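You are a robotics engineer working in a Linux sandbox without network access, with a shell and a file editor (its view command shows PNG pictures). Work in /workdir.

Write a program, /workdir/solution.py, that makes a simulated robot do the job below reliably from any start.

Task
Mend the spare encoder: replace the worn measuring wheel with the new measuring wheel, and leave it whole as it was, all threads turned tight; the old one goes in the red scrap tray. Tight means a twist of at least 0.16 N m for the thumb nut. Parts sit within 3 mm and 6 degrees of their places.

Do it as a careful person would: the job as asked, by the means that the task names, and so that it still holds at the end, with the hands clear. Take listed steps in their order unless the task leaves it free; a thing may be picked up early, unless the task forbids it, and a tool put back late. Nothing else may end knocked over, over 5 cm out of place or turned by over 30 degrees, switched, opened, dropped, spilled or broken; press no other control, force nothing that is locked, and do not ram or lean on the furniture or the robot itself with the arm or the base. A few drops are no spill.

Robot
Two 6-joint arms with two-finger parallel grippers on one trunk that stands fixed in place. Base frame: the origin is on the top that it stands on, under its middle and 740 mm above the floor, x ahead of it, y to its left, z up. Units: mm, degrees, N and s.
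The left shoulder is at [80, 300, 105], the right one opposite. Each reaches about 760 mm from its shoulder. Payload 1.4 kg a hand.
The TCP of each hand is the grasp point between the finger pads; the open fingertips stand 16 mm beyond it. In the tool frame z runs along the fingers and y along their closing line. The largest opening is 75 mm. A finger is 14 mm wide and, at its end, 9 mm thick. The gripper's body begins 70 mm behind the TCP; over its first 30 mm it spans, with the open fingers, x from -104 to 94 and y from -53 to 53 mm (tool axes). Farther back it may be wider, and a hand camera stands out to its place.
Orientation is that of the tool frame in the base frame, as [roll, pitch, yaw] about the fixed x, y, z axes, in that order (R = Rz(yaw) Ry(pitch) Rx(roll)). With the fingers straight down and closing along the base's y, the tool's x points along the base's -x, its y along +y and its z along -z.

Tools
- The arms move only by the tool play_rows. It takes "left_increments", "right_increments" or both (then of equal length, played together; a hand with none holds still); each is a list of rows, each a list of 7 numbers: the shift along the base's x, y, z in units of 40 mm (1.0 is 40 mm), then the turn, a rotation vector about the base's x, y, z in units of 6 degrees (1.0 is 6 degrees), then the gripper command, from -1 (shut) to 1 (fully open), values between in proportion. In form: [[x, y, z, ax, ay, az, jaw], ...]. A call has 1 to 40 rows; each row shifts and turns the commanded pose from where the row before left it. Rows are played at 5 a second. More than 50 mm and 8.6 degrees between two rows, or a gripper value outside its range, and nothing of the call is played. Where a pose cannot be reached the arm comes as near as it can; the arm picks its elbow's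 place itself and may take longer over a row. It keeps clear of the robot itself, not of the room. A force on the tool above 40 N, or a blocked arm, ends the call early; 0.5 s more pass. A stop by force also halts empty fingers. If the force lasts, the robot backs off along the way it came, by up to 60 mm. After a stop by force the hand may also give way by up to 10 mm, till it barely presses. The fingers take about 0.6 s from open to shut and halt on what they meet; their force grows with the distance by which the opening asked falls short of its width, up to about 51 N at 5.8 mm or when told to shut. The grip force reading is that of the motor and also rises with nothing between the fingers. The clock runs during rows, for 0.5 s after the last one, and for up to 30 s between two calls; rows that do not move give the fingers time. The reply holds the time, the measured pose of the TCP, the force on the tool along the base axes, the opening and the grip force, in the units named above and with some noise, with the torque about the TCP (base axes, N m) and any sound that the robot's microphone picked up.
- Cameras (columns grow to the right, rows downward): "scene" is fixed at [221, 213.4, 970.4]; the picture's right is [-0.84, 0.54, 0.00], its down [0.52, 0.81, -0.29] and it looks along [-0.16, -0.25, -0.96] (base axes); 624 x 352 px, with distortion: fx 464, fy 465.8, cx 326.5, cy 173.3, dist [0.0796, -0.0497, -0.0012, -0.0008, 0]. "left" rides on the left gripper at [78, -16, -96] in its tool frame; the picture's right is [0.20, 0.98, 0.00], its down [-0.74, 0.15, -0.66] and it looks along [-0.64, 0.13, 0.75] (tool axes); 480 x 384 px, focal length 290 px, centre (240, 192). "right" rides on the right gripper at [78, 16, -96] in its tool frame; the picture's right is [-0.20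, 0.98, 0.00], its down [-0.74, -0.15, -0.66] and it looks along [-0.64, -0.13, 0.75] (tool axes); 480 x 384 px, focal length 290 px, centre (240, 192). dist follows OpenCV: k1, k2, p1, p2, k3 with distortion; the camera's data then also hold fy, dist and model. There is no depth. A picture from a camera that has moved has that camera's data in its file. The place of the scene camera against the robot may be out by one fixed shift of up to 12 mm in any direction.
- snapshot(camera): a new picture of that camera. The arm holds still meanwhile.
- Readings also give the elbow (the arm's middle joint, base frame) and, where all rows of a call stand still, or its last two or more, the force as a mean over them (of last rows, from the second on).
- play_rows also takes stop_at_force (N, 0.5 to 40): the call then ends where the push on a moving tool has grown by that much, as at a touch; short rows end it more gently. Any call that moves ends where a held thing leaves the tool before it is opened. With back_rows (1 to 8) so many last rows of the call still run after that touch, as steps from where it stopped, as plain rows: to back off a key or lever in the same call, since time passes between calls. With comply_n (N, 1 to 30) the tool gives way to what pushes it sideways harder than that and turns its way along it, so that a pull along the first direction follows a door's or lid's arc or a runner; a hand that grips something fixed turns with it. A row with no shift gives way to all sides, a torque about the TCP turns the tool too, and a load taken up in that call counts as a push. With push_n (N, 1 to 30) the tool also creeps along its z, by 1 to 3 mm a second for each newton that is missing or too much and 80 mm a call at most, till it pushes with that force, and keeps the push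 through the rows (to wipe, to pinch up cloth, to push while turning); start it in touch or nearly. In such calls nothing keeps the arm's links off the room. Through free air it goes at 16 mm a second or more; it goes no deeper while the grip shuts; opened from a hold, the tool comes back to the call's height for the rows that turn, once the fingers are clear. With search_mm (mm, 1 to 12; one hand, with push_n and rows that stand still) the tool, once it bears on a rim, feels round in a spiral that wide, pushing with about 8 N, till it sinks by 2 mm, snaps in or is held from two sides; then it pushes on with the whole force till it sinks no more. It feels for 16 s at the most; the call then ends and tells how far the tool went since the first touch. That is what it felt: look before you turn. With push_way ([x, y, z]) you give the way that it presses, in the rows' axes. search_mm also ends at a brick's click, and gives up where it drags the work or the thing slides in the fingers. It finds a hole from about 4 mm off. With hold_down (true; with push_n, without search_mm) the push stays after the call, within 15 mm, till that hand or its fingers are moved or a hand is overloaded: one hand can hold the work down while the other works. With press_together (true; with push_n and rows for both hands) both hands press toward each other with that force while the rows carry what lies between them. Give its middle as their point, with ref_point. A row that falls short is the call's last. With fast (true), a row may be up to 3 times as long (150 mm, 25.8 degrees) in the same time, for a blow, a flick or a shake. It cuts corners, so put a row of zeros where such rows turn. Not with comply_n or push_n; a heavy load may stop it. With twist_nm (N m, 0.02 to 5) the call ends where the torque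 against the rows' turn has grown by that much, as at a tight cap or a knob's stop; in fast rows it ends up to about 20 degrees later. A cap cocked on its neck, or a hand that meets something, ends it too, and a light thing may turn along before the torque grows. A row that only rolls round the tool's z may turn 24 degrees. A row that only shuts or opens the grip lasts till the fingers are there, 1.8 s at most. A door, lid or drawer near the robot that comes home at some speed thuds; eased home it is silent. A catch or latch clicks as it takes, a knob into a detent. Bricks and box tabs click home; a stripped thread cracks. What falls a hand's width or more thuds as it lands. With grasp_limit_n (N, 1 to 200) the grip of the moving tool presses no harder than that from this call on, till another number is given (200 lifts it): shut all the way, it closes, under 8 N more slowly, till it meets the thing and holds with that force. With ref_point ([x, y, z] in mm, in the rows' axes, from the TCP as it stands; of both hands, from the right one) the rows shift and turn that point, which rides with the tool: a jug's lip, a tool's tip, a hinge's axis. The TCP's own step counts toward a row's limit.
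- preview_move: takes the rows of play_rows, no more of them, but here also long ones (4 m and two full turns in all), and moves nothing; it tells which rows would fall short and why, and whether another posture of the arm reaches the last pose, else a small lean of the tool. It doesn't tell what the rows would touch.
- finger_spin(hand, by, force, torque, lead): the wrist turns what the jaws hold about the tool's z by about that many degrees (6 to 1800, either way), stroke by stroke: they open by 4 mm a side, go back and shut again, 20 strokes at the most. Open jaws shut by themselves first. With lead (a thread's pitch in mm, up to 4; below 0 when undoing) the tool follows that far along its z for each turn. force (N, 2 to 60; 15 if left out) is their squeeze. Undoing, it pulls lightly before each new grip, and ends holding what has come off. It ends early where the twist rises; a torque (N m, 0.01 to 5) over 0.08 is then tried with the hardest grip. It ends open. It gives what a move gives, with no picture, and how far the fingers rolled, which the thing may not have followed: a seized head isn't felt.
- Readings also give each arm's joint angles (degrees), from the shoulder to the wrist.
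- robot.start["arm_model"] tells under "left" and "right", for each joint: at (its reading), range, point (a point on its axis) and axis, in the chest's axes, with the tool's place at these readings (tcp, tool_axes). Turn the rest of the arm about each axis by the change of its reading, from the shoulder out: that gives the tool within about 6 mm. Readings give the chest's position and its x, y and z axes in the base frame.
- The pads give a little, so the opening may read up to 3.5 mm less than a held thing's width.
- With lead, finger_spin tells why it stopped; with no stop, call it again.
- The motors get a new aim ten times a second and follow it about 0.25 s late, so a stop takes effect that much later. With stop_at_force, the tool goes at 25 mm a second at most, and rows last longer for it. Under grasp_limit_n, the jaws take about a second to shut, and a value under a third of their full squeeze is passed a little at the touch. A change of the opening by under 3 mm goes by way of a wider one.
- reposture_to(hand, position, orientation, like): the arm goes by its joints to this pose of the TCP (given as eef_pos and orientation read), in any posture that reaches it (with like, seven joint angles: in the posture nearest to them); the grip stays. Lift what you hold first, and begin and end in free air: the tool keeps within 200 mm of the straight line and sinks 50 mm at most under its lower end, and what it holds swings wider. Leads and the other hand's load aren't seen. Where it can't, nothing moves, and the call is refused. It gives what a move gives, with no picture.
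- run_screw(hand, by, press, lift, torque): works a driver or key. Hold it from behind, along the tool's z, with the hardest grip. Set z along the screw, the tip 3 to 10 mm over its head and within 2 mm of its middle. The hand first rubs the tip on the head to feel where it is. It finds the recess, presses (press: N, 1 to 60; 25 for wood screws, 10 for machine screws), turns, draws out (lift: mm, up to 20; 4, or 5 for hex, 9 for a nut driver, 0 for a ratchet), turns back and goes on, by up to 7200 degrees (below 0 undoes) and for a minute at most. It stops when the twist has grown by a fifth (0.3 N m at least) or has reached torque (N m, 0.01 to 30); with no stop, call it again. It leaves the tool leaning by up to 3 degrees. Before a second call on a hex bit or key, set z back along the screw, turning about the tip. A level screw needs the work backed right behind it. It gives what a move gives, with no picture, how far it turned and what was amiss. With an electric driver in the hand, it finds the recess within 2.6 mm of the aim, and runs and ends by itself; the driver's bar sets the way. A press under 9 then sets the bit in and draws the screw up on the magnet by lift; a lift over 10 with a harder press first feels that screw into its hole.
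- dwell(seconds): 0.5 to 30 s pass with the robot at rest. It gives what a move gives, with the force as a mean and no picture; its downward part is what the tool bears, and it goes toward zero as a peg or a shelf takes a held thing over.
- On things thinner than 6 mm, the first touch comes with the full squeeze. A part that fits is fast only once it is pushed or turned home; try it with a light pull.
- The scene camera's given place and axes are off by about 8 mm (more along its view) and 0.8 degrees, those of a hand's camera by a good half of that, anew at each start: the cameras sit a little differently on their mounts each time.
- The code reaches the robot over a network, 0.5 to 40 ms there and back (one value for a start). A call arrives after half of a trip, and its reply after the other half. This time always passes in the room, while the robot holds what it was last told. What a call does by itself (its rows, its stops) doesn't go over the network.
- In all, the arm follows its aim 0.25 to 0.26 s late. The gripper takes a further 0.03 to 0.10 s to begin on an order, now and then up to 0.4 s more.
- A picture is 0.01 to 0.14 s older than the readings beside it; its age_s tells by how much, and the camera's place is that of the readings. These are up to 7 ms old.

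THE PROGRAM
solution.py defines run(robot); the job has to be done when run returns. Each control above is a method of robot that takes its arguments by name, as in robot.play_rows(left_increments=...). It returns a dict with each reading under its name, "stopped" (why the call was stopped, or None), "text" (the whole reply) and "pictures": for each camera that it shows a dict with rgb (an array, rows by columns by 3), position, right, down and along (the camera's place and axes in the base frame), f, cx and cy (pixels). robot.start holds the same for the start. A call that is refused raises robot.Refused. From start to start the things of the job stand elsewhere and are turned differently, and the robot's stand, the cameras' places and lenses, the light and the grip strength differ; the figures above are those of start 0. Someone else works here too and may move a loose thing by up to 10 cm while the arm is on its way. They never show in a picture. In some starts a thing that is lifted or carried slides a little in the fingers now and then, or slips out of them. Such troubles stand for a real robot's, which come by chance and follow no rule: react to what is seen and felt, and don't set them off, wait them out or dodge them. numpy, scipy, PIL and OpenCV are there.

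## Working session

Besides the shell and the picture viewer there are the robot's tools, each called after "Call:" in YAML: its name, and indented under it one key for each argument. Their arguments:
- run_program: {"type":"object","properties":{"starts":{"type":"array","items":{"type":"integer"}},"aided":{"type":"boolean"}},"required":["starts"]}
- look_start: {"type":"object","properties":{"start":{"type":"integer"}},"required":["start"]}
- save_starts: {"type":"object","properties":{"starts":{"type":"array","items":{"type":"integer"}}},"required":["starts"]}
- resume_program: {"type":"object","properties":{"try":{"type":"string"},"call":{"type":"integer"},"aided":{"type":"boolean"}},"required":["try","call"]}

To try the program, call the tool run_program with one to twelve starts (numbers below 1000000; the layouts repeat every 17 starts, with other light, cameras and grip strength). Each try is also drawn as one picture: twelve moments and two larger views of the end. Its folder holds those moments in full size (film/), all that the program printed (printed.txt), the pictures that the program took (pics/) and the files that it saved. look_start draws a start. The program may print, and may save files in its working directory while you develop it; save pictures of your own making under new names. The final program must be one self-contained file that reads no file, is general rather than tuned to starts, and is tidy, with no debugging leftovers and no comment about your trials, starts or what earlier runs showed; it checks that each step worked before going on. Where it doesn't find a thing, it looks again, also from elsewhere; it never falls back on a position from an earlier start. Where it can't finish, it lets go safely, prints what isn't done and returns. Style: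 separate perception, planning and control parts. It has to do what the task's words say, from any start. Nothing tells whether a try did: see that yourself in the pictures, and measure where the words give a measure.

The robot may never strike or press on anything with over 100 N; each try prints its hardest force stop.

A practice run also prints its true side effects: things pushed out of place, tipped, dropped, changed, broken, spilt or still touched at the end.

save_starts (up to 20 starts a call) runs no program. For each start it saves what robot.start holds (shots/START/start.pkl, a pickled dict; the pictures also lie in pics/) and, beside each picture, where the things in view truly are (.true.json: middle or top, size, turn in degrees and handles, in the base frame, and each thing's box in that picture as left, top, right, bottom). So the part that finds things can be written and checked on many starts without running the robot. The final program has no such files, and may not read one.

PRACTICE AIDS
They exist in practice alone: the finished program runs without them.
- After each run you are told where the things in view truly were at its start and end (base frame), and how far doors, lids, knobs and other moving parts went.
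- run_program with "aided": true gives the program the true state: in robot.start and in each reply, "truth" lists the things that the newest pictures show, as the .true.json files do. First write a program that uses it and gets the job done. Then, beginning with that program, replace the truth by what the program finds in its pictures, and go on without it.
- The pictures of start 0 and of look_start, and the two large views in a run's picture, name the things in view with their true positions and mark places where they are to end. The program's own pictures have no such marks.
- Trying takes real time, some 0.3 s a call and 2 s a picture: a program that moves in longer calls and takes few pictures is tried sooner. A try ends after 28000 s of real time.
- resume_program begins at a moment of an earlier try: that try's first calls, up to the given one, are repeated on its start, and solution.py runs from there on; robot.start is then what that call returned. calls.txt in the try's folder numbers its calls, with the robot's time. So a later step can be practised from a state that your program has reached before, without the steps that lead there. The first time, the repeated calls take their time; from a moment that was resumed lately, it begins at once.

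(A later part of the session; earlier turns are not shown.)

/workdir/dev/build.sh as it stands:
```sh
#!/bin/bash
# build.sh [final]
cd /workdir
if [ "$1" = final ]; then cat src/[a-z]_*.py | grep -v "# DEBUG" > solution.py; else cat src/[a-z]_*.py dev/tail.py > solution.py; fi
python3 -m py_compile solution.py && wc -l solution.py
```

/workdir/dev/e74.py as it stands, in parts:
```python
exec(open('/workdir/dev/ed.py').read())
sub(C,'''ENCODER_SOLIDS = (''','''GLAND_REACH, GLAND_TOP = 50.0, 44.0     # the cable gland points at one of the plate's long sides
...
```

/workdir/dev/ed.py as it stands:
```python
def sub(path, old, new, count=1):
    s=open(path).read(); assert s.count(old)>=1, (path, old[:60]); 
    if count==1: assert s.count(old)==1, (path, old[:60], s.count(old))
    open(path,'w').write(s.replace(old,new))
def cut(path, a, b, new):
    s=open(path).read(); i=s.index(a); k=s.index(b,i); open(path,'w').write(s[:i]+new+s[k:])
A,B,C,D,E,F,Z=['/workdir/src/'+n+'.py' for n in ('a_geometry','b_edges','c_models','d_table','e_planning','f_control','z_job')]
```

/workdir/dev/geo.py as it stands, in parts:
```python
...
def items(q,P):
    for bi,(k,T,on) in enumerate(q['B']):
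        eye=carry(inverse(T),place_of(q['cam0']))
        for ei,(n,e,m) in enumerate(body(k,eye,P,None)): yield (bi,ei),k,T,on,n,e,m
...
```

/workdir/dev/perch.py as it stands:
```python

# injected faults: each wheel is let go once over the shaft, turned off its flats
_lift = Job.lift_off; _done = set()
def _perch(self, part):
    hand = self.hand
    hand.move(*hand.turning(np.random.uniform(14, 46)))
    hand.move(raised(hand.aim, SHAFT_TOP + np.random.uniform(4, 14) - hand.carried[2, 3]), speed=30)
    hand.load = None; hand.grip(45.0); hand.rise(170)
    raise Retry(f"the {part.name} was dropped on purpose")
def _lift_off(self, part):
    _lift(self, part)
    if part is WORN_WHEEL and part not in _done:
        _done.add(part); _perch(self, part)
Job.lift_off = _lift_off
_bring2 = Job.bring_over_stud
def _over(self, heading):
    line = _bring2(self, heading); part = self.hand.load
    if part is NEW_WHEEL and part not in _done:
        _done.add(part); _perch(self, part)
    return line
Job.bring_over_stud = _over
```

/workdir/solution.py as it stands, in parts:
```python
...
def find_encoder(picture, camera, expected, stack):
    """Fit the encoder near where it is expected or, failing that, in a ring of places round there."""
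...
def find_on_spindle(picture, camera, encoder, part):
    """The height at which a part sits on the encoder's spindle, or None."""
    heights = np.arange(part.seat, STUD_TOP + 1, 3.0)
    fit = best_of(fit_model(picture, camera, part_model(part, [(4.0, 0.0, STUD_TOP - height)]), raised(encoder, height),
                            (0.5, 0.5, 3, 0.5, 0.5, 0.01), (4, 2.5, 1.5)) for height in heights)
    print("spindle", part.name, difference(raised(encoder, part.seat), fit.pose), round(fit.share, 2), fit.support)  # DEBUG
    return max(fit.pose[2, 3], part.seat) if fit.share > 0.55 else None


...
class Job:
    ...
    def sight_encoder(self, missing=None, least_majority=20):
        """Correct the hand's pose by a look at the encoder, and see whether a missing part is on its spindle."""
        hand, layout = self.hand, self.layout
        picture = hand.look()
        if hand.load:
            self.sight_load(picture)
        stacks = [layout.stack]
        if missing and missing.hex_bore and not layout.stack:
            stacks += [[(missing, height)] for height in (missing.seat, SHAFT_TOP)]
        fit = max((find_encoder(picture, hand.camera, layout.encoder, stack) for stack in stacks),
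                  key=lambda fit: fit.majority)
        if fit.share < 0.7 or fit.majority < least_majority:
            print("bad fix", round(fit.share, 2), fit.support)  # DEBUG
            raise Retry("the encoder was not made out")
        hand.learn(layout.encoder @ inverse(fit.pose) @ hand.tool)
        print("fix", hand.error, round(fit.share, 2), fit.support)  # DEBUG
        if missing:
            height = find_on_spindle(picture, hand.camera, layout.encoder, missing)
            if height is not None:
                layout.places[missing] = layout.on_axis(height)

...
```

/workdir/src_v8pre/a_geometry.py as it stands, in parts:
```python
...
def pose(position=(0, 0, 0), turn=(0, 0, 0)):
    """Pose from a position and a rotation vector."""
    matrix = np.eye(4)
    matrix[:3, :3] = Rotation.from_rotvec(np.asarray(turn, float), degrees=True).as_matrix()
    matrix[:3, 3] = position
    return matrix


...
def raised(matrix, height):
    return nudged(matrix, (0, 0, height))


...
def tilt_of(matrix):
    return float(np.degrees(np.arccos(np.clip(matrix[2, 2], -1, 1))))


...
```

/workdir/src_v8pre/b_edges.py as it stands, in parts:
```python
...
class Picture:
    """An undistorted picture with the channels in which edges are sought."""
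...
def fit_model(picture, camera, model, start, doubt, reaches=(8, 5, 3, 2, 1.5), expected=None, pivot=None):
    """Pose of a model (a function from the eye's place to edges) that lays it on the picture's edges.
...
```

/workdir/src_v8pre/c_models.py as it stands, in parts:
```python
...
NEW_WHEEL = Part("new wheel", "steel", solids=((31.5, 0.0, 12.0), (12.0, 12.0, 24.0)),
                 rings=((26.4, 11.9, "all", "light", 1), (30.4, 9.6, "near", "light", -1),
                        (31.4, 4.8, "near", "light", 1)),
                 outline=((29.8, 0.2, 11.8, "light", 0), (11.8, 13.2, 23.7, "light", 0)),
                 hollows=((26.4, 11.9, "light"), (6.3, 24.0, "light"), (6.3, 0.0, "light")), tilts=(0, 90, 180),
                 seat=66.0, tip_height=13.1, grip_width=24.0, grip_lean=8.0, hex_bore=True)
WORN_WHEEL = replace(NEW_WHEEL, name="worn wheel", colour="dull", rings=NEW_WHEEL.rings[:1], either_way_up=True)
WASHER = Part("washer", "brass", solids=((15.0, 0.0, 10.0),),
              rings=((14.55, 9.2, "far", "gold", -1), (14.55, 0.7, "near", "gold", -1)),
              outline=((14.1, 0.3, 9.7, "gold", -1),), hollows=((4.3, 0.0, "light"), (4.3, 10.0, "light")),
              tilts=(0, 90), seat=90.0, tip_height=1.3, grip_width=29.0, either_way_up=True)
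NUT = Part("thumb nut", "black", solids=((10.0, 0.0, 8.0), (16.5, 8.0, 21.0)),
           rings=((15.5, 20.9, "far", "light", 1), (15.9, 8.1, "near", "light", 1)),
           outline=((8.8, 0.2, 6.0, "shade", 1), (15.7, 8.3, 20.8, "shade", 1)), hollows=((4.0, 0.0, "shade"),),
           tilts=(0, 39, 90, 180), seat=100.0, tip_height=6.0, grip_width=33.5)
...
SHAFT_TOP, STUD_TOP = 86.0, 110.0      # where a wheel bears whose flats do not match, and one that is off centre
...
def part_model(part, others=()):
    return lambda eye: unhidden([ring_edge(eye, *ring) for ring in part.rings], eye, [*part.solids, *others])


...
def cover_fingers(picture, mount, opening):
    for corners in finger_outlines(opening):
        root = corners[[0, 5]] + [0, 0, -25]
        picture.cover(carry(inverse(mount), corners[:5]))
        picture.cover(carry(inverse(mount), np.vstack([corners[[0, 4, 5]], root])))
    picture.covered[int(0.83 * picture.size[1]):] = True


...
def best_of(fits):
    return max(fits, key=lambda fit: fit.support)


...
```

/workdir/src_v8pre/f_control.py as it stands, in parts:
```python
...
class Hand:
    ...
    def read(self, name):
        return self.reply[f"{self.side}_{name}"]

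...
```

```bash
sleep 120; cat /tmp/bash_jobs.1000/2255cdd5a15a/stdout | tail -175 | cut -c1-200; cat /tmp/bash_jobs.1000/2255cdd5a15a/stderr; ps aux | grep "t71" | head -3; ls /tmp/bash_jobs.1000/2255cdd5a15a
```

```text
287
{'new measuring wheel': ([45.0, 153.0, 12.0], 0), 'clamp washer': ([257.0, 69.0, 5.0], 0), 'thumb nut': ([199.0, 151.0, 11.0], 0), 'worn measuring wheel': ([130.0, 30.0, 78.0], 0), 'scrap tray': ([167
022_start221 236 new wheel {} [(0.89, 84, 74), (0.53, 65, 7), (0.87, 55, 47)]
022_start221 268 new wheel {} [(0.84, 72, 58), (0.48, 49, -5), (0.77, 34, 24)]
022_start221 582 new wheel {} [(0.87, 68, 58), (0.49, 53, -3), (0.91, 43, 39)]
022_start222 225 new wheel {} [(0.92, 69, 63), (0.47, 53, -7), (0.82, 46, 36)]
022_start226 280 new wheel {} [(0.93, 77, 71), (0.44, 45, -13), (0.9, 35, 31)]
022_start227 283 new wheel {} [(0.95, 86, 81), (0.56, 71, 15), (0.85, 51, 42)]
022_start229 241 new wheel {} [(0.96, 75, 72), (0.52, 59, 4), (0.96, 48, 46)]
022_start229 2304 new wheel {} [(0.95, 73, 69), (0.5, 52, 0), (1.0, 41, 41)]
022_start229 2596 new wheel {} [(0.97, 74, 72), (0.5, 55, 0), (0.98, 48, 47)]
022_start229 4204 new wheel {} [(0.9, 75, 67), (0.4, 39, -19), (0.84, 27, 22)]
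022_start230 187 worn wheel {} [(0.95, 79, 75), (0.6, 65, 22), (0.98, 62, 61)]
022_start230 223 new wheel {} [(0.92, 73, 67), (0.52, 60, 5), (0.91, 50, 45)]
022_start230 262 new wheel {} [(0.9, 77, 68), (0.44, 44, -13), (0.84, 31, 25)]
022_start230 337 new wheel {} [(0.91, 75, 68), (0.53, 56, 6), (0.96, 46, 44)]
026_start222 184 worn wheel {} [(0.95, 79, 75), (0.59, 59, 18), (0.93, 55, 51)]
026_start222 257 new wheel {} [(0.94, 77, 72), (0.56, 70, 14), (0.9, 57, 51)]
026_start226 175 worn wheel {} [(0.98, 88, 86), (0.66, 69, 33), (0.98, 62, 61)]
026_start228 186 worn wheel {} [(0.83, 70, 56), (0.52, 51, 3), (0.79, 45, 33)]
026_start228 375 new wheel {} [(0.8, 61, 46), (0.44, 46, -13), (0.8, 37, 28)]
026_start228 407 new wheel {} [(0.84, 73, 59), (0.44, 52, -13), (0.75, 44, 29)]
026_start228 419 new wheel {} [(0.8, 71, 53), (0.4, 41, -21), (0.72, 29, 18)]
026_start228 439 new wheel {} [(0.83, 62, 49), (0.45, 45, -11), (0.78, 36, 26)]
026_start228 578 new wheel {} [(0.82, 67, 52), (0.43, 49, -15), (0.76, 41, 28)]
026_start228 712 new wheel {} [(0.78, 69, 50), (0.39, 40, -23), (0.78, 29, 21)]
026_start228 718 new wheel {} [(0.82, 64, 50), (0.42, 45, -18), (0.83, 40, 32)]
026_start228 728 new wheel {} [(0.82, 72, 56), (0.49, 58, -2), (0.75, 43, 29)]
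026_start228 827 new wheel {} [(0.75, 65, 43), (0.37, 38, -28), (0.81, 30, 23)]
026_start230 186 worn wheel {} [(0.98, 83, 81), (0.64, 68, 29), (0.98, 64, 63)]
026_start230 216 worn wheel {} [(0.93, 82, 76), (0.51, 50, 2), (0.93, 43, 40)]
026_start231 261 new wheel {} [(0.75, 64, 43), (0.44, 42, -12), (0.41, 34, -15)]
026_start244 180 worn wheel {} [(0.94, 77, 72), (0.61, 62, 23), (0.93, 56, 52)]
026_start250 211 new wheel {} [(0.98, 89, 87), (0.54, 65, 10), (0.97, 57, 55)]
026_start250 226 new wheel {} [(0.93, 85, 79), (0.45, 47, -10), (0.93, 38, 35)]
026_start250 244 new wheel {} [(0.97, 86, 83), (0.56, 65, 14), (1.0, 54, 54)]
026_start252 232 new wheel {} [(0.95, 90, 85), (0.58, 77, 21), (0.93, 67, 62)]
026_start254 249 new wheel {} [(0.92, 82, 75), (0.46, 48, -9), (0.86, 38, 32)]
026_start254 255 new wheel {} [(0.97, 76, 74), (0.51, 56, 3), (1.0, 47, 47)]
026_start254 276 new wheel {} [(0.95, 79, 75), (0.51, 62, 3), (0.91, 50, 45)]
026_start254 282 new wheel {} [(0.89, 76, 67), (0.46, 49, -9), (0.88, 35, 30)]
026_start254 288 new wheel {} [(0.94, 74, 69), (0.5, 54, -1), (0.98, 44, 43)]
026_start254 303 new wheel {} [(0.98, 81, 79), (0.55, 64, 11), (0.96, 52, 50)]
026_start254 309 new wheel {} [(0.92, 78, 71), (0.44, 47, -13), (0.87, 33, 28)]
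026_start254 334 new wheel {} [(0.95, 80, 76), (0.56, 63, 13), (0.98, 52, 51)]
026_start254 359 new wheel {} [(0.95, 76, 72), (0.5, 60, 1), (0.91, 48, 43)]
026_start254 384 new wheel {} [(0.92, 79, 72), (0.45, 49, -11), (0.85, 34, 28)]
026_start255 278 new wheel {} [(0.94, 63, 59), (0.52, 49, 4), (0.95, 36, 34)]
026_start255 312 new wheel {} [(0.81, 69, 53), (0.5, 50, 0), (0.84, 31, 25)]
028_start309 205 new wheel {} [(0.95, 74, 70), (0.5, 58, 1), (0.93, 52, 48)]
029_start316 257 new wheel {} [(0.88, 81, 70), (0.45, 50, -11), (0.88, 43, 37)]
029_start320 210 new wheel {} [(0.9, 95, 85), (0.58, 84, 22), (0.86, 74, 62)]
029_start322 418 new wheel {} [(0.95, 89, 84), (0.52, 64, 6), (0.93, 53, 49)]
029_start322 703 new wheel {} [(0.94, 80, 75), (0.54, 66, 10), (0.97, 56, 54)]
029_start322 732 new wheel {} [(0.97, 84, 81), (0.58, 76, 22), (0.97, 65, 63)]
029_start322 866 new wheel {} [(0.93, 84, 78), (0.48, 52, -5), (0.89, 42, 37)]
029_start322 930 new wheel {} [(1.0, 88, 88), (0.59, 72, 21), (1.0, 63, 63)]
036_start365 243 new wheel {} [(0.96, 80, 77), (0.53, 64, 8), (0.97, 57, 55)]
038_start371 239 new wheel {} [(0.91, 75, 68), (0.54, 64, 9), (0.92, 55, 50)]
042_start377 240 new wheel {'new wheel': (66.0, 0)} [(0.8, 69, 52), (0.95, 112, 106), (1.0, 56, 56)]
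042_start378 257 new wheel {'new wheel': (66.0, 0)} [(0.74, 64, 41), (0.97, 115, 111), (0.95, 54, 51)]
042_start379 244 new wheel {'new wheel': (66.0, 0)} [(0.72, 52, 32), (0.93, 95, 88), (0.98, 41, 40)]
042_start381 272 new wheel {'new wheel': (66.0, 0)} [(0.76, 76, 52), (0.93, 134, 124), (0.86, 70, 59)]
042_start382 355 new wheel {} [(0.87, 79, 67), (0.4, 47, -23), (0.82, 41, 32)]
042_start382 410 new wheel {'new wheel': (66.0, 0)} [(0.58, 56, 16), (0.89, 102, 90), (0.84, 41, 33)]
042_start383 250 new wheel {'new wheel': (66.0, 0)} [(0.68, 61, 32), (0.86, 98, 82), (0.85, 47, 39)]
042_start384 238 new wheel {'new wheel': (66.0, 0)} [(0.71, 58, 34), (0.94, 102, 96), (1.0, 47, 47)]
042_start385 183 worn wheel {'worn wheel': (66.0, 0)} [(0.76, 62, 42), (0.91, 94, 85), (0.89, 55, 48)]
042_start385 209 worn wheel {'worn wheel': (66.0, 0)} [(0.56, 47, 10), (0.92, 77, 70), (0.95, 39, 37)]
042_start385 296 new wheel {'new wheel': (66.0, 0)} [(0.76, 59, 40), (0.93, 108, 100), (0.94, 50, 47)]
042_start386 289 new wheel {'new wheel': (66.0, 0)} [(0.69, 58, 32), (0.92, 101, 92), (0.98, 49, 48)]
042_start387 281 new wheel {'new wheel': (66.0, 0)} [(0.73, 61, 39), (0.95, 108, 102), (0.94, 50, 47)]
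042_start388 251 new wheel {'new wheel': (66.0, 0)} [(0.79, 60, 44), (0.97, 108, 105), (0.98, 51, 50)]
043_start380 216 worn wheel {'worn wheel': (66.0, 0)} [(0.71, 59, 35), (0.96, 98, 94), (0.92, 54, 49)]
043_start380 355 new wheel {} [(0.83, 67, 53), (0.45, 49, -11), (0.86, 42, 35)]
043_start380 397 new wheel {'new wheel': (66.0, 0)} [(0.52, 44, 4), (0.95, 95, 90), (0.82, 28, 22)]
043_start385 184 worn wheel {'worn wheel': (86.0, 4)} [(0.67, 64, 32), (0.58, 62, 18), (0.91, 58, 52)]
043_start385 251 new wheel {'new wheel': (66.0, 0)} [(0.78, 69, 50), (0.94, 118, 111), (0.87, 55, 47)]
043_start389 184 worn wheel {'worn wheel': (86.0, 1)} [(0.74, 57, 37), (0.62, 63, 24), (0.96, 55, 53)]
043_start389 252 new wheel {'new wheel': (66.0, 0)} [(0.79, 61, 45), (0.9, 103, 92), (0.91, 50, 45)]
043_start390 198 worn wheel {'worn wheel': (66.0, 0)} [(0.76, 65, 45), (0.96, 102, 98), (0.95, 61, 58)]
043_start390 270 new wheel {'new wheel': (66.0, 0)} [(0.77, 65, 46), (0.89, 108, 95), (0.9, 54, 48)]
043_start391 189 worn wheel {'worn wheel': (86.0, 5)} [(0.59, 48, 14), (0.57, 55, 14), (0.92, 46, 42)]
043_start391 255 new wheel {'new wheel': (66.0, 0)} [(0.63, 50, 21), (0.9, 95, 84), (0.89, 41, 36)]
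043_start392 181 worn wheel {'worn wheel': (66.0, 0)} [(0.84, 76, 61), (0.98, 108, 106), (0.96, 66, 63)]
043_start392 255 new wheel {'new wheel': (66.0, 0)} [(0.82, 74, 58), (0.95, 121, 114), (0.97, 64, 62)]
044_start385 241 new wheel {'new wheel': (66.0, 0)} [(0.74, 67, 43), (0.93, 119, 110), (0.9, 60, 53)]
044_start393 249 new wheel {'new wheel': (66.0, 0)} [(0.73, 63, 40), (0.94, 110, 103), (0.91, 52, 47)]
044_start394 242 new wheel {'new wheel': (66.0, 0)} [(0.67, 54, 27), (0.93, 102, 94), (0.96, 46, 44)]
044_start395 247 new wheel {'new wheel': (66.0, 0)} [(0.68, 55, 29), (0.95, 103, 98), (0.98, 47, 46)]
044_start396 239 new wheel {'new wheel': (66.0, 0)} [(0.64, 55, 24), (0.92, 97, 89), (0.95, 40, 38)]
044_start397 285 new wheel {'new wheel': (66.0, 0)} [(0.67, 51, 26), (0.92, 95, 87), (1.0, 42, 42)]
045_start380 182 worn wheel {'worn wheel': (66.0, 0)} [(0.76, 63, 43), (0.94, 100, 94), (0.87, 55, 47)]
045_start380 206 worn wheel {'worn wheel': (86.0, 3)} [(0.37, 42, -31), (0.43, 51, -17), (0.85, 34, 28)]
045_start380 355 new wheel {'new wheel': (86.0, 3)} [(0.62, 54, 21), (0.52, 65, 4), (0.83, 48, 38)]
045_start380 390 new wheel {'new wheel': (86.0, 3)} [(0.69, 58, 32), (0.56, 69, 14), (0.9, 54, 48)]
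045_start380 429 new wheel {'new wheel': (86.0, 6)} [(0.48, 49, -4), (0.64, 76, 33), (0.87, 45, 38)]
045_start380 449 new wheel {'new wheel': (66.0, 0)} [(0.77, 62, 43), (0.93, 111, 102), (0.88, 51, 44)]
045_start385 183 worn wheel {'worn wheel': (66.0, 0)} [(0.77, 62, 43), (0.92, 94, 86), (0.87, 52, 44)]
045_start385 255 new wheel {'new wheel': (66.0, 0)} [(0.77, 65, 46), (0.95, 116, 110), (0.92, 57, 52)]
045_start389 177 worn wheel {'worn wheel': (66.0, 0)} [(0.79, 60, 44), (0.97, 94, 91), (0.89, 50, 44)]
045_start389 252 new wheel {'new wheel': (66.0, 0)} [(0.79, 59, 43), (0.94, 106, 99), (0.9, 46, 41)]
045_start390 195 worn wheel {'worn wheel': (66.0, 0)} [(0.77, 59, 41), (0.96, 95, 91), (0.89, 50, 44)]
045_start390 271 new wheel {'new wheel': (66.0, 0)} [(0.83, 64, 51), (0.91, 105, 94), (0.89, 50, 44)]
045_start391 177 worn wheel {'worn wheel': (66.0, 0)} [(0.8, 64, 48), (0.98, 100, 98), (0.93, 55, 51)]
045_start391 249 new wheel {'new wheel': (66.0, 0)} [(0.79, 64, 47), (0.95, 116, 110), (0.95, 57, 54)]
045_start392 179 worn wheel {'worn wheel': (86.0, 6)} [(0.77, 63, 44), (0.64, 65, 28), (0.95, 58, 55)]
045_start392 248 new wheel {'new wheel': (86.0, 6)} [(0.76, 59, 40), (0.65, 80, 37), (0.97, 56, 54)]
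045_start392 293 new wheel {'new wheel': (86.0, 2)} [(0.69, 62, 34), (0.62, 79, 31), (0.95, 58, 55)]
045_start392 337 new wheel {'new wheel': (66.0, 0)} [(0.6, 55, 19), (0.9, 99, 88), (0.89, 41, 36)]
045_start393 185 worn wheel {'worn wheel': (86.0, 1)} [(0.7, 57, 33), (0.56, 59, 12), (0.87, 52, 44)]
045_start393 254 new wheel {'new wheel': (66.0, 0)} [(0.79, 65, 48), (0.93, 112, 104), (0.92, 56, 51)]
045_start394 186 worn wheel {'worn wheel': (86.0, 5)} [(0.74, 63, 41), (0.66, 70, 34), (0.94, 60, 56)]
045_start394 254 new wheel {'new wheel': (66.0, 0)} [(0.72, 60, 37), (0.92, 104, 95), (0.92, 47, 43)]
045_start395 185 worn wheel {'worn wheel': (66.0, 0)} [(0.79, 55, 40), (0.95, 88, 83), (0.94, 49, 46)]
045_start395 275 new wheel {'new wheel': (66.0, 0)} [(0.81, 58, 44), (0.94, 103, 96), (0.96, 46, 44)]
045_start396 202 worn wheel {'worn wheel': (66.0, 0)} [(0.75, 61, 41), (0.95, 95, 90), (0.88, 51, 44)]
045_start396 272 new wheel {'new wheel': (86.0, 6)} [(0.74, 62, 40), (0.65, 78, 36), (0.95, 54, 51)]
045_start396 360 new wheel {'new wheel': (66.0, 0)} [(0.6, 53, 18), (0.89, 92, 81), (0.83, 35, 28)]
045_start398 196 worn wheel {'worn wheel': (66.0, 0)} [(0.77, 61, 43), (0.93, 94, 87), (0.9, 54, 48)]
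045_start398 351 new wheel {'new wheel': (66.0, 0)} [(0.68, 54, 29), (0.91, 102, 92), (0.9, 47, 42)]
045_start399 230 worn wheel {'worn wheel': (66.0, 0)} [(0.7, 52, 30), (0.95, 87, 82), (0.84, 43, 35)]
045_start399 304 new wheel {'new wheel': (66.0, 0)} [(0.69, 57, 31), (0.9, 103, 92), (0.87, 45, 38)]
046_start380 183 worn wheel {'worn wheel': (66.0, 0)} [(0.77, 56, 39), (0.95, 87, 82), (0.92, 45, 41)]
046_start380 392 new wheel {'new wheel': (86.0, 5)} [(0.52, 44, 4), (0.63, 68, 28), (1.0, 42, 42)]
046_start380 472 new wheel {'new wheel': (66.0, 0)} [(0.72, 56, 34), (0.91, 96, 86), (0.98, 44, 43)]
046_start392 177 worn wheel {'worn wheel': (86.0, 3)} [(0.71, 57, 34), (0.66, 65, 31), (0.95, 54, 51)]
046_start392 468 new wheel {'new wheel': (66.0, 0)} [(0.83, 69, 55), (0.94, 116, 109), (0.97, 59, 57)]
046_start397 185 worn wheel {'worn wheel': (66.0, 0)} [(0.72, 55, 34), (0.96, 90, 86), (0.88, 46, 40)]
046_start397 295 new wheel {'new wheel': (66.0, 0)} [(0.72, 57, 35), (0.92, 103, 94), (0.9, 45, 40)]
046_start399 176 worn wheel {'worn wheel': (66.0, 0)} [(0.82, 73, 57), (0.97, 107, 104), (0.96, 65, 62)]
046_start399 201 worn wheel {'worn wheel': (86.0, 4)} [(0.54, 51, 7), (0.56, 55, 12), (0.88, 44, 38)]
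046_start399 305 new wheel {'new wheel': (66.0, 0)} [(0.81, 74, 57), (0.94, 119, 112), (0.98, 64, 63)]
046_start412 188 worn wheel {'worn wheel': (66.0, 0)} [(0.67, 51, 26), (0.93, 80, 74), (0.91, 42, 38)]
046_start412 263 new wheel {'new wheel': (66.0, 0)} [(0.8, 55, 41), (0.91, 96, 86), (0.91, 40, 36)]
046_start413 183 worn wheel {'worn wheel': (86.0, 5)} [(0.68, 54, 28), (0.54, 55, 8), (0.96, 51, 49)]
046_start413 227 worn wheel {'worn wheel': (86.0, 5)} [(0.47, 42, -6), (0.53, 55, 6), (0.86, 32, 27)]
046_start413 296 new wheel {'new wheel': (86.0, 6)} [(0.7, 53, 30), (0.46, 56, -10), (0.94, 48, 45)]
046_start413 367 new wheel {'new wheel': (66.0, 0)} [(0.79, 63, 46), (0.93, 107, 99), (0.96, 51, 49)]
046_start414 186 worn wheel {'worn wheel': (86.0, 6)} [(0.84, 73, 59), (0.66, 71, 34), (0.97, 65, 63)]
046_start414 223 worn wheel {'worn wheel': (86.0, 6)} [(0.83, 70, 56), (0.63, 67, 28), (0.98, 64, 63)]
046_start414 240 worn wheel {'worn wheel': (86.0, 6)} [(0.54, 50, 8), (0.58, 56, 15), (0.94, 45, 42)]
046_start414 254 worn wheel {'worn wheel': (86.0, 6)} [(0.72, 58, 35), (0.65, 66, 30), (0.96, 54, 52)]
046_start414 321 worn wheel {'worn wheel': (86.0, 6)} [(0.76, 67, 46), (0.63, 66, 27), (0.96, 64, 61)]
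046_start414 460 new wheel {'new wheel': (66.0, 0)} [(0.82, 69, 54), (0.96, 121, 116), (0.95, 61, 58)]
046_start415 183 worn wheel {'worn wheel': (66.0, 0)} [(0.8, 64, 48), (0.97, 99, 96), (0.97, 58, 56)]
046_start415 293 new wheel {'new wheel': (86.0, 3)} [(0.52, 44, 3), (0.65, 73, 33), (0.96, 45, 43)]
046_start415 369 new wheel {'new wheel': (66.0, 0)} [(0.61, 53, 19), (0.94, 101, 95), (0.93, 41, 38)]
046_start416 184 worn wheel {'worn wheel': (86.0, 3)} [(0.66, 57, 28), (0.57, 59, 15), (0.96, 53, 51)]
046_start416 282 new wheel {'new wheel': (86.0, 4)} [(0.72, 50, 31), (0.6, 68, 23), (1.0, 46, 46)]
046_start416 355 new wheel {'new wheel': (66.0, 0)} [(0.81, 58, 44), (0.94, 102, 95), (1.0, 48, 48)]
046_start417 183 worn wheel {'worn wheel': (86.0, 5)} [(0.75, 64, 43), (0.65, 71, 32), (0.98, 64, 63)]
046_start417 261 new wheel {'new wheel': (86.0, 6)} [(0.81, 68, 52), (0.56, 72, 15), (0.94, 59, 55)]
046_start417 330 new wheel {'new wheel': (66.0, 0)} [(0.82, 68, 53), (0.96, 120, 115), (0.95, 61, 58)]
046_start418 184 worn wheel {'worn wheel': (86.0, 6)} [(0.57, 50, 13), (0.6, 54, 18), (0.96, 45, 43)]
046_start418 250 new wheel {'new wheel': (66.0, 0)} [(0.67, 54, 27), (0.92, 97, 89), (1.0, 42, 42)]
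046_start419 183 worn wheel {'worn wheel': (66.0, 0)} [(0.75, 58, 39), (0.98, 95, 93), (0.96, 52, 50)]
046_start419 254 new wheel {'new wheel': (66.0, 0)} [(0.73, 58, 37), (0.88, 104, 90), (0.88, 49, 42)]
287

real	8m22.332s
user	8m20.547s
sys	0m1.655s
agent     8333  0.0  0.0   4320  2676 ?        S    22:35   0:00 grep t71
pid
rc
stderr
stdout
waiter
```

```bash
cd /workdir && cat > dev/t72.py <<'EOF'
exec(open('/workdir/dev/load.py').read())
import time, collections
D=pickle.load(open('/workdir/dev/spindle2.pkl','rb'))
def variant(picture,camera,encoder,part,xy,tilt,reaches):
    heights = np.arange(part.seat, STUD_TOP + 1, 3.0)
    return best_of(fit_model(picture, camera, part_model(part, [(4.0, 0.0, STUD_TOP - height)]), raised(encoder, height),
                            (xy, xy, 3, tilt, tilt, 0.01), reaches) for height in heights)
V=[(0.5,0.5,(4,2.5,1.5)),(1.0,4,(4,2.5,1.5)),(1.0,4,(6,4,2.5,1.5)),(0.7,3,(6,4,2.5,1.5))]
R=collections.defaultdict(list)
cnt=collections.Counter()
for d in D:
    on=d['on']; wheels=[n for n in on if 'wheel' in n]
    tests=[]
    if not on: tests=[(WORN_WHEEL,None),(NEW_WHEEL,None)]
    elif len(on)==1 and wheels:
        w=WORN_WHEEL if wheels[0].startswith('worn') else NEW_WHEEL
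        tests=[(w,on[wheels[0]][0])]
        if on[wheels[0]][0]<70: tests.append((WASHER,None))
    elif len(on)==2 and 'washer' in on: tests=[(WASHER,on['washer'][0]),(NUT,None)]
    elif len(on)==3: tests=[(NUT,on['thumb nut'][0])]
    p=None
    for part,h in tests:
        key=(part.name,'absent' if h is None else 'seated' if h<part.seat+3 else 'high')
        cnt[key]+=1
        if cnt[key]>28: continue
        if p is None: p=Picture(d['data']); cover_fingers(p,d['mount'],d['width'])
        for k,v in enumerate(V):
            f=variant(p,d['cam'],d['plate'],part,*v)
            R[key,k].append((f.share,f.pose[2,3]-(h or 0),tilt_of(f.pose)))
for (key,k),r in sorted(R.items()):
    r=np.array(r); print(key,V[k],len(r),'share',np.percentile(r[:,0],[0,10,50,90,100]), '' if key[1]=='absent' else f'dz {np.percentile(r[:,1],[0,50,100])} tilt {r[:,2].max():.1f}')
EOF
time python3 dev/t72.py
```

```text
('new wheel', 'absent') (0.5, 0.5, (4, 2.5, 1.5)) 28 share [0.14 0.16 0.19 0.23 0.25] 
('new wheel', 'absent') (1.0, 4, (4, 2.5, 1.5)) 28 share [0.16 0.18 0.2  0.25 0.27] 
('new wheel', 'absent') (1.0, 4, (6, 4, 2.5, 1.5)) 28 share [0.16 0.18 0.22 0.27 0.32] 
('new wheel', 'absent') (0.7, 3, (6, 4, 2.5, 1.5)) 28 share [0.16 0.17 0.21 0.25 0.29] 
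('new wheel', 'high') (0.5, 0.5, (4, 2.5, 1.5)) 11 share [0.48 0.57 0.71 0.86 0.98] dz [-3.16 -0.84  2.82] tilt 1.7
('new wheel', 'high') (1.0, 4, (4, 2.5, 1.5)) 11 share [0.9  0.9  0.95 0.98 0.99] dz [-1.63 -0.56  0.24] tilt 5.7
('new wheel', 'high') (1.0, 4, (6, 4, 2.5, 1.5)) 11 share [0.9  0.91 0.95 0.99 0.99] dz [-1.67 -0.42  0.2 ] tilt 5.7
('new wheel', 'high') (0.7, 3, (6, 4, 2.5, 1.5)) 11 share [0.9  0.92 0.95 0.98 0.99] dz [-1.74 -0.61  0.24] tilt 5.7
('new wheel', 'seated') (0.5, 0.5, (4, 2.5, 1.5)) 28 share [0.87 0.9  0.94 0.96 0.99] dz [-0.28 -0.07  0.12] tilt 0.2
('new wheel', 'seated') (1.0, 4, (4, 2.5, 1.5)) 28 share [0.89 0.9  0.94 0.96 0.99] dz [-0.39 -0.1   0.19] tilt 0.5
('new wheel', 'seated') (1.0, 4, (6, 4, 2.5, 1.5)) 28 share [0.87 0.9  0.94 0.96 0.99] dz [-0.39 -0.01  0.25] tilt 0.5
('new wheel', 'seated') (0.7, 3, (6, 4, 2.5, 1.5)) 28 share [0.87 0.9  0.94 0.96 0.99] dz [-0.36 -0.02  0.23] tilt 0.6
('thumb nut', 'absent') (0.5, 0.5, (4, 2.5, 1.5)) 28 share [0.07 0.09 0.15 0.19 0.23] 
('thumb nut', 'absent') (1.0, 4, (4, 2.5, 1.5)) 28 share [0.07 0.1  0.17 0.23 0.25] 
('thumb nut', 'absent') (1.0, 4, (6, 4, 2.5, 1.5)) 28 share [0.17 0.19 0.24 0.27 0.38] 
('thumb nut', 'absent') (0.7, 3, (6, 4, 2.5, 1.5)) 28 share [0.15 0.17 0.24 0.29 0.38] 
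('thumb nut', 'seated') (0.5, 0.5, (4, 2.5, 1.5)) 28 share [0.77 0.81 0.85 0.88 0.92] dz [-1.28 -0.73  0.01] tilt 0.3
('thumb nut', 'seated') (1.0, 4, (4, 2.5, 1.5)) 28 share [0.79 0.81 0.85 0.89 0.9 ] dz [-1.33 -0.66  0.06] tilt 1.4
('thumb nut', 'seated') (1.0, 4, (6, 4, 2.5, 1.5)) 28 share [0.77 0.81 0.85 0.88 0.92] dz [-1.32 -0.69  0.16] tilt 1.4
('thumb nut', 'seated') (0.7, 3, (6, 4, 2.5, 1.5)) 28 share [0.77 0.81 0.85 0.88 0.92] dz [-1.22 -0.7   0.06] tilt 1.3
('washer', 'absent') (0.5, 0.5, (4, 2.5, 1.5)) 28 share [0.   0.   0.04 0.12 0.22] 
('washer', 'absent') (1.0, 4, (4, 2.5, 1.5)) 28 share [0.   0.   0.06 0.13 0.26] 
('washer', 'absent') (1.0, 4, (6, 4, 2.5, 1.5)) 28 share [0.   0.   0.07 0.15 0.31] 
('washer', 'absent') (0.7, 3, (6, 4, 2.5, 1.5)) 28 share [0.   0.   0.06 0.13 0.29] 
('washer', 'seated') (0.5, 0.5, (4, 2.5, 1.5)) 28 share [0.83 0.85 0.9  0.92 0.96] dz [-1.81 -0.21  1.28] tilt 0.5
('washer', 'seated') (1.0, 4, (4, 2.5, 1.5)) 28 share [0.83 0.86 0.91 0.94 0.98] dz [-1.92 -0.46  1.3 ] tilt 2.5
('washer', 'seated') (1.0, 4, (6, 4, 2.5, 1.5)) 28 share [0.83 0.86 0.9  0.94 0.98] dz [-1.92 -0.47  1.29] tilt 2.5
('washer', 'seated') (0.7, 3, (6, 4, 2.5, 1.5)) 28 share [0.83 0.85 0.9  0.92 0.98] dz [-1.83 -0.37  1.06] tilt 2.7
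('worn wheel', 'absent') (0.5, 0.5, (4, 2.5, 1.5)) 28 share [0.1  0.16 0.2  0.25 0.33] 
('worn wheel', 'absent') (1.0, 4, (4, 2.5, 1.5)) 28 share [0.15 0.18 0.23 0.3  0.34] 
('worn wheel', 'absent') (1.0, 4, (6, 4, 2.5, 1.5)) 28 share [0.17 0.2  0.24 0.29 0.32] 
('worn wheel', 'absent') (0.7, 3, (6, 4, 2.5, 1.5)) 28 share [0.18 0.2  0.23 0.28 0.34] 
('worn wheel', 'high') (0.5, 0.5, (4, 2.5, 1.5)) 19 share [0.42 0.5  0.62 0.97 1.  ] dz [-2.77 -0.18  1.54] tilt 1.7
('worn wheel', 'high') (1.0, 4, (4, 2.5, 1.5)) 19 share [0.75 0.75 1.   1.   1.  ] dz [-1.23 -0.08  1.7 ] tilt 6.8
('worn wheel', 'high') (1.0, 4, (6, 4, 2.5, 1.5)) 19 share [0.73 0.75 1.   1.   1.  ] dz [-1.29 -0.2   0.37] tilt 6.9
('worn wheel', 'high') (0.7, 3, (6, 4, 2.5, 1.5)) 19 share [0.75 1.   1.   1.   1.  ] dz [-1.34 -0.26  0.24] tilt 6.9
('worn wheel', 'seated') (0.5, 0.5, (4, 2.5, 1.5)) 28 share [0.98 1.   1.   1.   1.  ] dz [-0.33 -0.1   0.18] tilt 0.3
('worn wheel', 'seated') (1.0, 4, (4, 2.5, 1.5)) 28 share [0.98 1.   1.   1.   1.  ] dz [-0.64 -0.23  0.18] tilt 0.6
('worn wheel', 'seated') (1.0, 4, (6, 4, 2.5, 1.5)) 28 share [0.94 0.99 1.   1.   1.  ] dz [-0.64 -0.18  0.19] tilt 0.6
('worn wheel', 'seated') (0.7, 3, (6, 4, 2.5, 1.5)) 28 share [0.94 0.98 1.   1.   1.  ] dz [-0.5  -0.11  0.18] tilt 0.5
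real	1m28.581s
user	1m28.454s
sys	0m0.284s
```

```bash
cd /workdir && python3 - <<'EOF'
exec(open('/workdir/dev/ed.py').read())
sub(C,'''    """The height at which a part sits on the encoder's spindle, or None."""''','''    """The height at which a part sits on the encoder's spindle, straight or cocked, or None."""''')
sub(C,"(0.5, 0.5, 3, 0.5, 0.5, 0.01), (4, 2.5, 1.5)) for height in heights)","(1, 1, 3, 4, 4, 0.01), (4, 2.5, 1.5)) for height in heights)")
sub(Z,'''        fit = max((find_encoder(picture, hand.camera, layout.encoder, stack) for stack in stacks),
                  key=lambda fit: fit.majority)
        if fit.share < 0.7 or fit.majority < least_majority:
''','''        fits = [find_encoder(picture, hand.camera, layout.encoder, stack) for stack in stacks]
        fit = max(fits, key=lambda fit: (fit.share >= 0.7, fit.majority))
        if fit.share < 0.7 or fit.majority < least_majority:
''')
EOF
dev/build.sh && cat dev/perch.py >> solution.py
```

```text
2009 solution.py
```

Call:
run_program:
  starts: [380,414,416,413,418,392]
  aided: true

```text
start 380: the program ran to its end; ended at 779 s after 473 calls; force stops 0; side effects: none; picture: runs/047_start380/film.png
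truly, at the start (base frame, mm): new measuring wheel middle [122.0, 191.0, 12.0], turned -83.0 degrees; thumb nut middle [130.0, 30.0, 111.0], turned -90.0 degrees; worn measuring wheel middle [130.0, 30.0, 78.0], turned -90.0 degrees; red scrap tray top [222.0, -146.0, 4.0], turned -88.0 degrees; scrap tray middle [222.0, -146.0, 14.0], turned -88.0 degrees
truly, at the end (base frame, mm): new measuring wheel middle [130.0, 30.0, 78.0], turned 31.0 degrees; clamp washer middle [130.0, 30.0, 95.0], turned -101.0 degrees; thumb nut middle [130.0, 30.0, 111.0], turned 26.0 degrees; worn measuring wheel middle [230.0, -154.0, 16.0], turned 133.0 degrees; red scrap tray top [222.0, -153.0, 4.0], turned -87.0 degrees; scrap tray middle [222.0, -153.0, 14.0], turned -87.0 degrees
Setback: the worn wheel was dropped on purpose.
Setback: the worn wheel slipped out of the fingers.
Setback: the new wheel is not where it was.
Setback: the new wheel was dropped on purpose.
Done: the new wheel is on, the thumb nut is tight and the worn wheel is in the tray.

start 414: the program ran to its end; ended at 766 s after 464 calls; force stops 0; side effects: none; picture: runs/047_start414/film.png
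truly, at the start (base frame, mm): new measuring wheel middle [122.0, 191.0, 12.0], turned -83.0 degrees; clamp washer middle [130.0, 30.0, 95.0], turned -90.0 degrees; thumb nut middle [130.0, 30.0, 111.0], turned -90.0 degrees; worn measuring wheel middle [130.0, 30.0, 78.0], turned -90.0 degrees; red scrap tray top [222.0, -146.0, 4.0], turned -88.0 degrees; scrap tray middle [222.0, -146.0, 14.0], turned -88.0 degrees
truly, at the end (base frame, mm): new measuring wheel middle [130.0, 30.0, 78.0], turned -148.0 degrees; clamp washer middle [131.0, 30.0, 95.0], turned -97.0 degrees; thumb nut middle [130.0, 30.0, 111.0], turned 27.0 degrees; worn measuring wheel middle [226.0, -148.0, 16.0], turned -106.0 degrees; red scrap tray top [222.0, -146.0, 4.0], turned -88.0 degrees; scrap tray middle [222.0, -146.0, 14.0], turned -88.0 degrees
Setback: the worn wheel was dropped on purpose.
Setback: the new wheel was dropped on purpose.
Done: the new wheel is on, the thumb nut is tight and the worn wheel is in the tray.

start 416: the program ran to its end; ended at 780 s after 462 calls; force stops 0; side effects: none; picture: runs/047_start416/film.png
truly, at the start (base frame, mm): new measuring wheel middle [25.0, 147.0, 12.0], turned -57.0 degrees; thumb nut middle [130.0, 30.0, 111.0], turned -90.0 degrees; worn measuring wheel middle [130.0, 30.0, 78.0], turned -90.0 degrees; red scrap tray top [245.0, -125.0, 4.0], turned -105.0 degrees; scrap tray middle [245.0, -125.0, 14.0], turned -105.0 degrees
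truly, at the end (base frame, mm): new measuring wheel middle [130.0, 30.0, 78.0], turned 150.0 degrees; clamp washer middle [130.0, 29.0, 95.0], turned -98.0 degrees; thumb nut middle [130.0, 30.0, 111.0], turned 31.0 degrees; worn measuring wheel middle [246.0, -130.0, 16.0], turned -106.0 degrees; red scrap tray top [245.0, -125.0, 4.0], turned -105.0 degrees; scrap tray middle [245.0, -125.0, 14.0], turned -105.0 degrees
Setback: the worn wheel was dropped on purpose.
Setback: the new wheel was dropped on purpose.
Setback: the new wheel is nowhere to be seen.
Done: the new wheel is on, the thumb nut is tight and the worn wheel is in the tray.

start 413: the program ran to its end; ended at 711 s after 470 calls; force stops 0; side effects: none; picture: runs/047_start413/film.png
truly, at the start (base frame, mm): new measuring wheel middle [142.0, 167.0, 12.0], turned -43.0 degrees; thumb nut middle [130.0, 30.0, 111.0], turned -90.0 degrees; worn measuring wheel middle [130.0, 30.0, 78.0], turned -90.0 degrees; red scrap tray top [239.0, -124.0, 4.0], turned -70.0 degrees; scrap tray middle [239.0, -124.0, 14.0], turned -70.0 degrees
truly, at the end (base frame, mm): new measuring wheel middle [130.0, 30.0, 78.0], turned -90.0 degrees; clamp washer middle [130.0, 30.0, 95.0], turned -98.0 degrees; thumb nut middle [130.0, 30.0, 111.0], turned 5.0 degrees; worn measuring wheel middle [247.0, -126.0, 16.0], turned -166.0 degrees; red scrap tray top [239.0, -124.0, 4.0], turned -70.0 degrees; scrap tray middle [239.0, -124.0, 14.0], turned -70.0 degrees
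Setback: the worn wheel was dropped on purpose.
Setback: the new wheel slipped out of the fingers.
Setback: the new wheel is not where it was.
Setback: the new wheel was dropped on purpose.
Done: the new wheel is on, the thumb nut is tight and the worn wheel is in the tray.

start 418: the program ran to its end; ended at 759 s after 417 calls; force stops 0; side effects: none; picture: runs/047_start418/film.png
truly, at the start (base frame, mm): new measuring wheel middle [165.0, 234.0, 12.0], turned -79.0 degrees; thumb nut middle [130.0, 30.0, 111.0], turned -90.0 degrees; worn measuring wheel middle [130.0, 30.0, 78.0], turned -90.0 degrees; red scrap tray top [239.0, -118.0, 4.0], turned -91.0 degrees; scrap tray middle [239.0, -118.0, 14.0], turned -91.0 degrees
truly, at the end (base frame, mm): new measuring wheel middle [130.0, 30.0, 78.0], turned -90.0 degrees; clamp washer middle [129.0, 30.0, 95.0], turned -6.0 degrees; thumb nut middle [130.0, 30.0, 111.0], turned 43.0 degrees; worn measuring wheel middle [242.0, -119.0, 16.0], turned -165.0 degrees; red scrap tray top [239.0, -118.0, 4.0], turned -91.0 degrees; scrap tray middle [239.0, -118.0, 14.0], turned -91.0 degrees
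Setback: the washer slipped out of the fingers.
Setback: the worn wheel was dropped on purpose.
Setback: the new wheel was dropped on purpose.
Setback: the thumb nut is not where it was.
Done: the new wheel is on, the thumb nut is tight and the worn wheel is in the tray.

start 392: the program ran to its end; ended at 732 s after 399 calls; force stops 0; side effects: none; picture: runs/047_start392/film.png
truly, at the start (base frame, mm): new measuring wheel middle [198.0, 184.0, 12.0], turned -65.0 degrees; thumb nut middle [130.0, 30.0, 111.0], turned -90.0 degrees; worn measuring wheel middle [130.0, 30.0, 78.0], turned -90.0 degrees; red scrap tray top [190.0, -190.0, 4.0], turned -103.0 degrees; scrap tray middle [190.0, -190.0, 14.0], turned -103.0 degrees
truly, at the end (base frame, mm): new measuring wheel middle [130.0, 30.0, 78.0], turned 30.0 degrees; clamp washer middle [130.0, 29.0, 95.0], turned -99.0 degrees; thumb nut middle [130.0, 30.0, 111.0], turned 0.0 degrees; worn measuring wheel middle [199.0, -200.0, 16.0], turned -154.0 degrees; red scrap tray top [190.0, -190.0, 4.0], turned -103.0 degrees; scrap tray middle [190.0, -190.0, 14.0], turned -103.0 degrees
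Setback: the worn wheel was dropped on purpose.
Setback: the new wheel was dropped on purpose.
Done: the new wheel is on, the thumb nut is tight and the worn wheel is in the tray.
```

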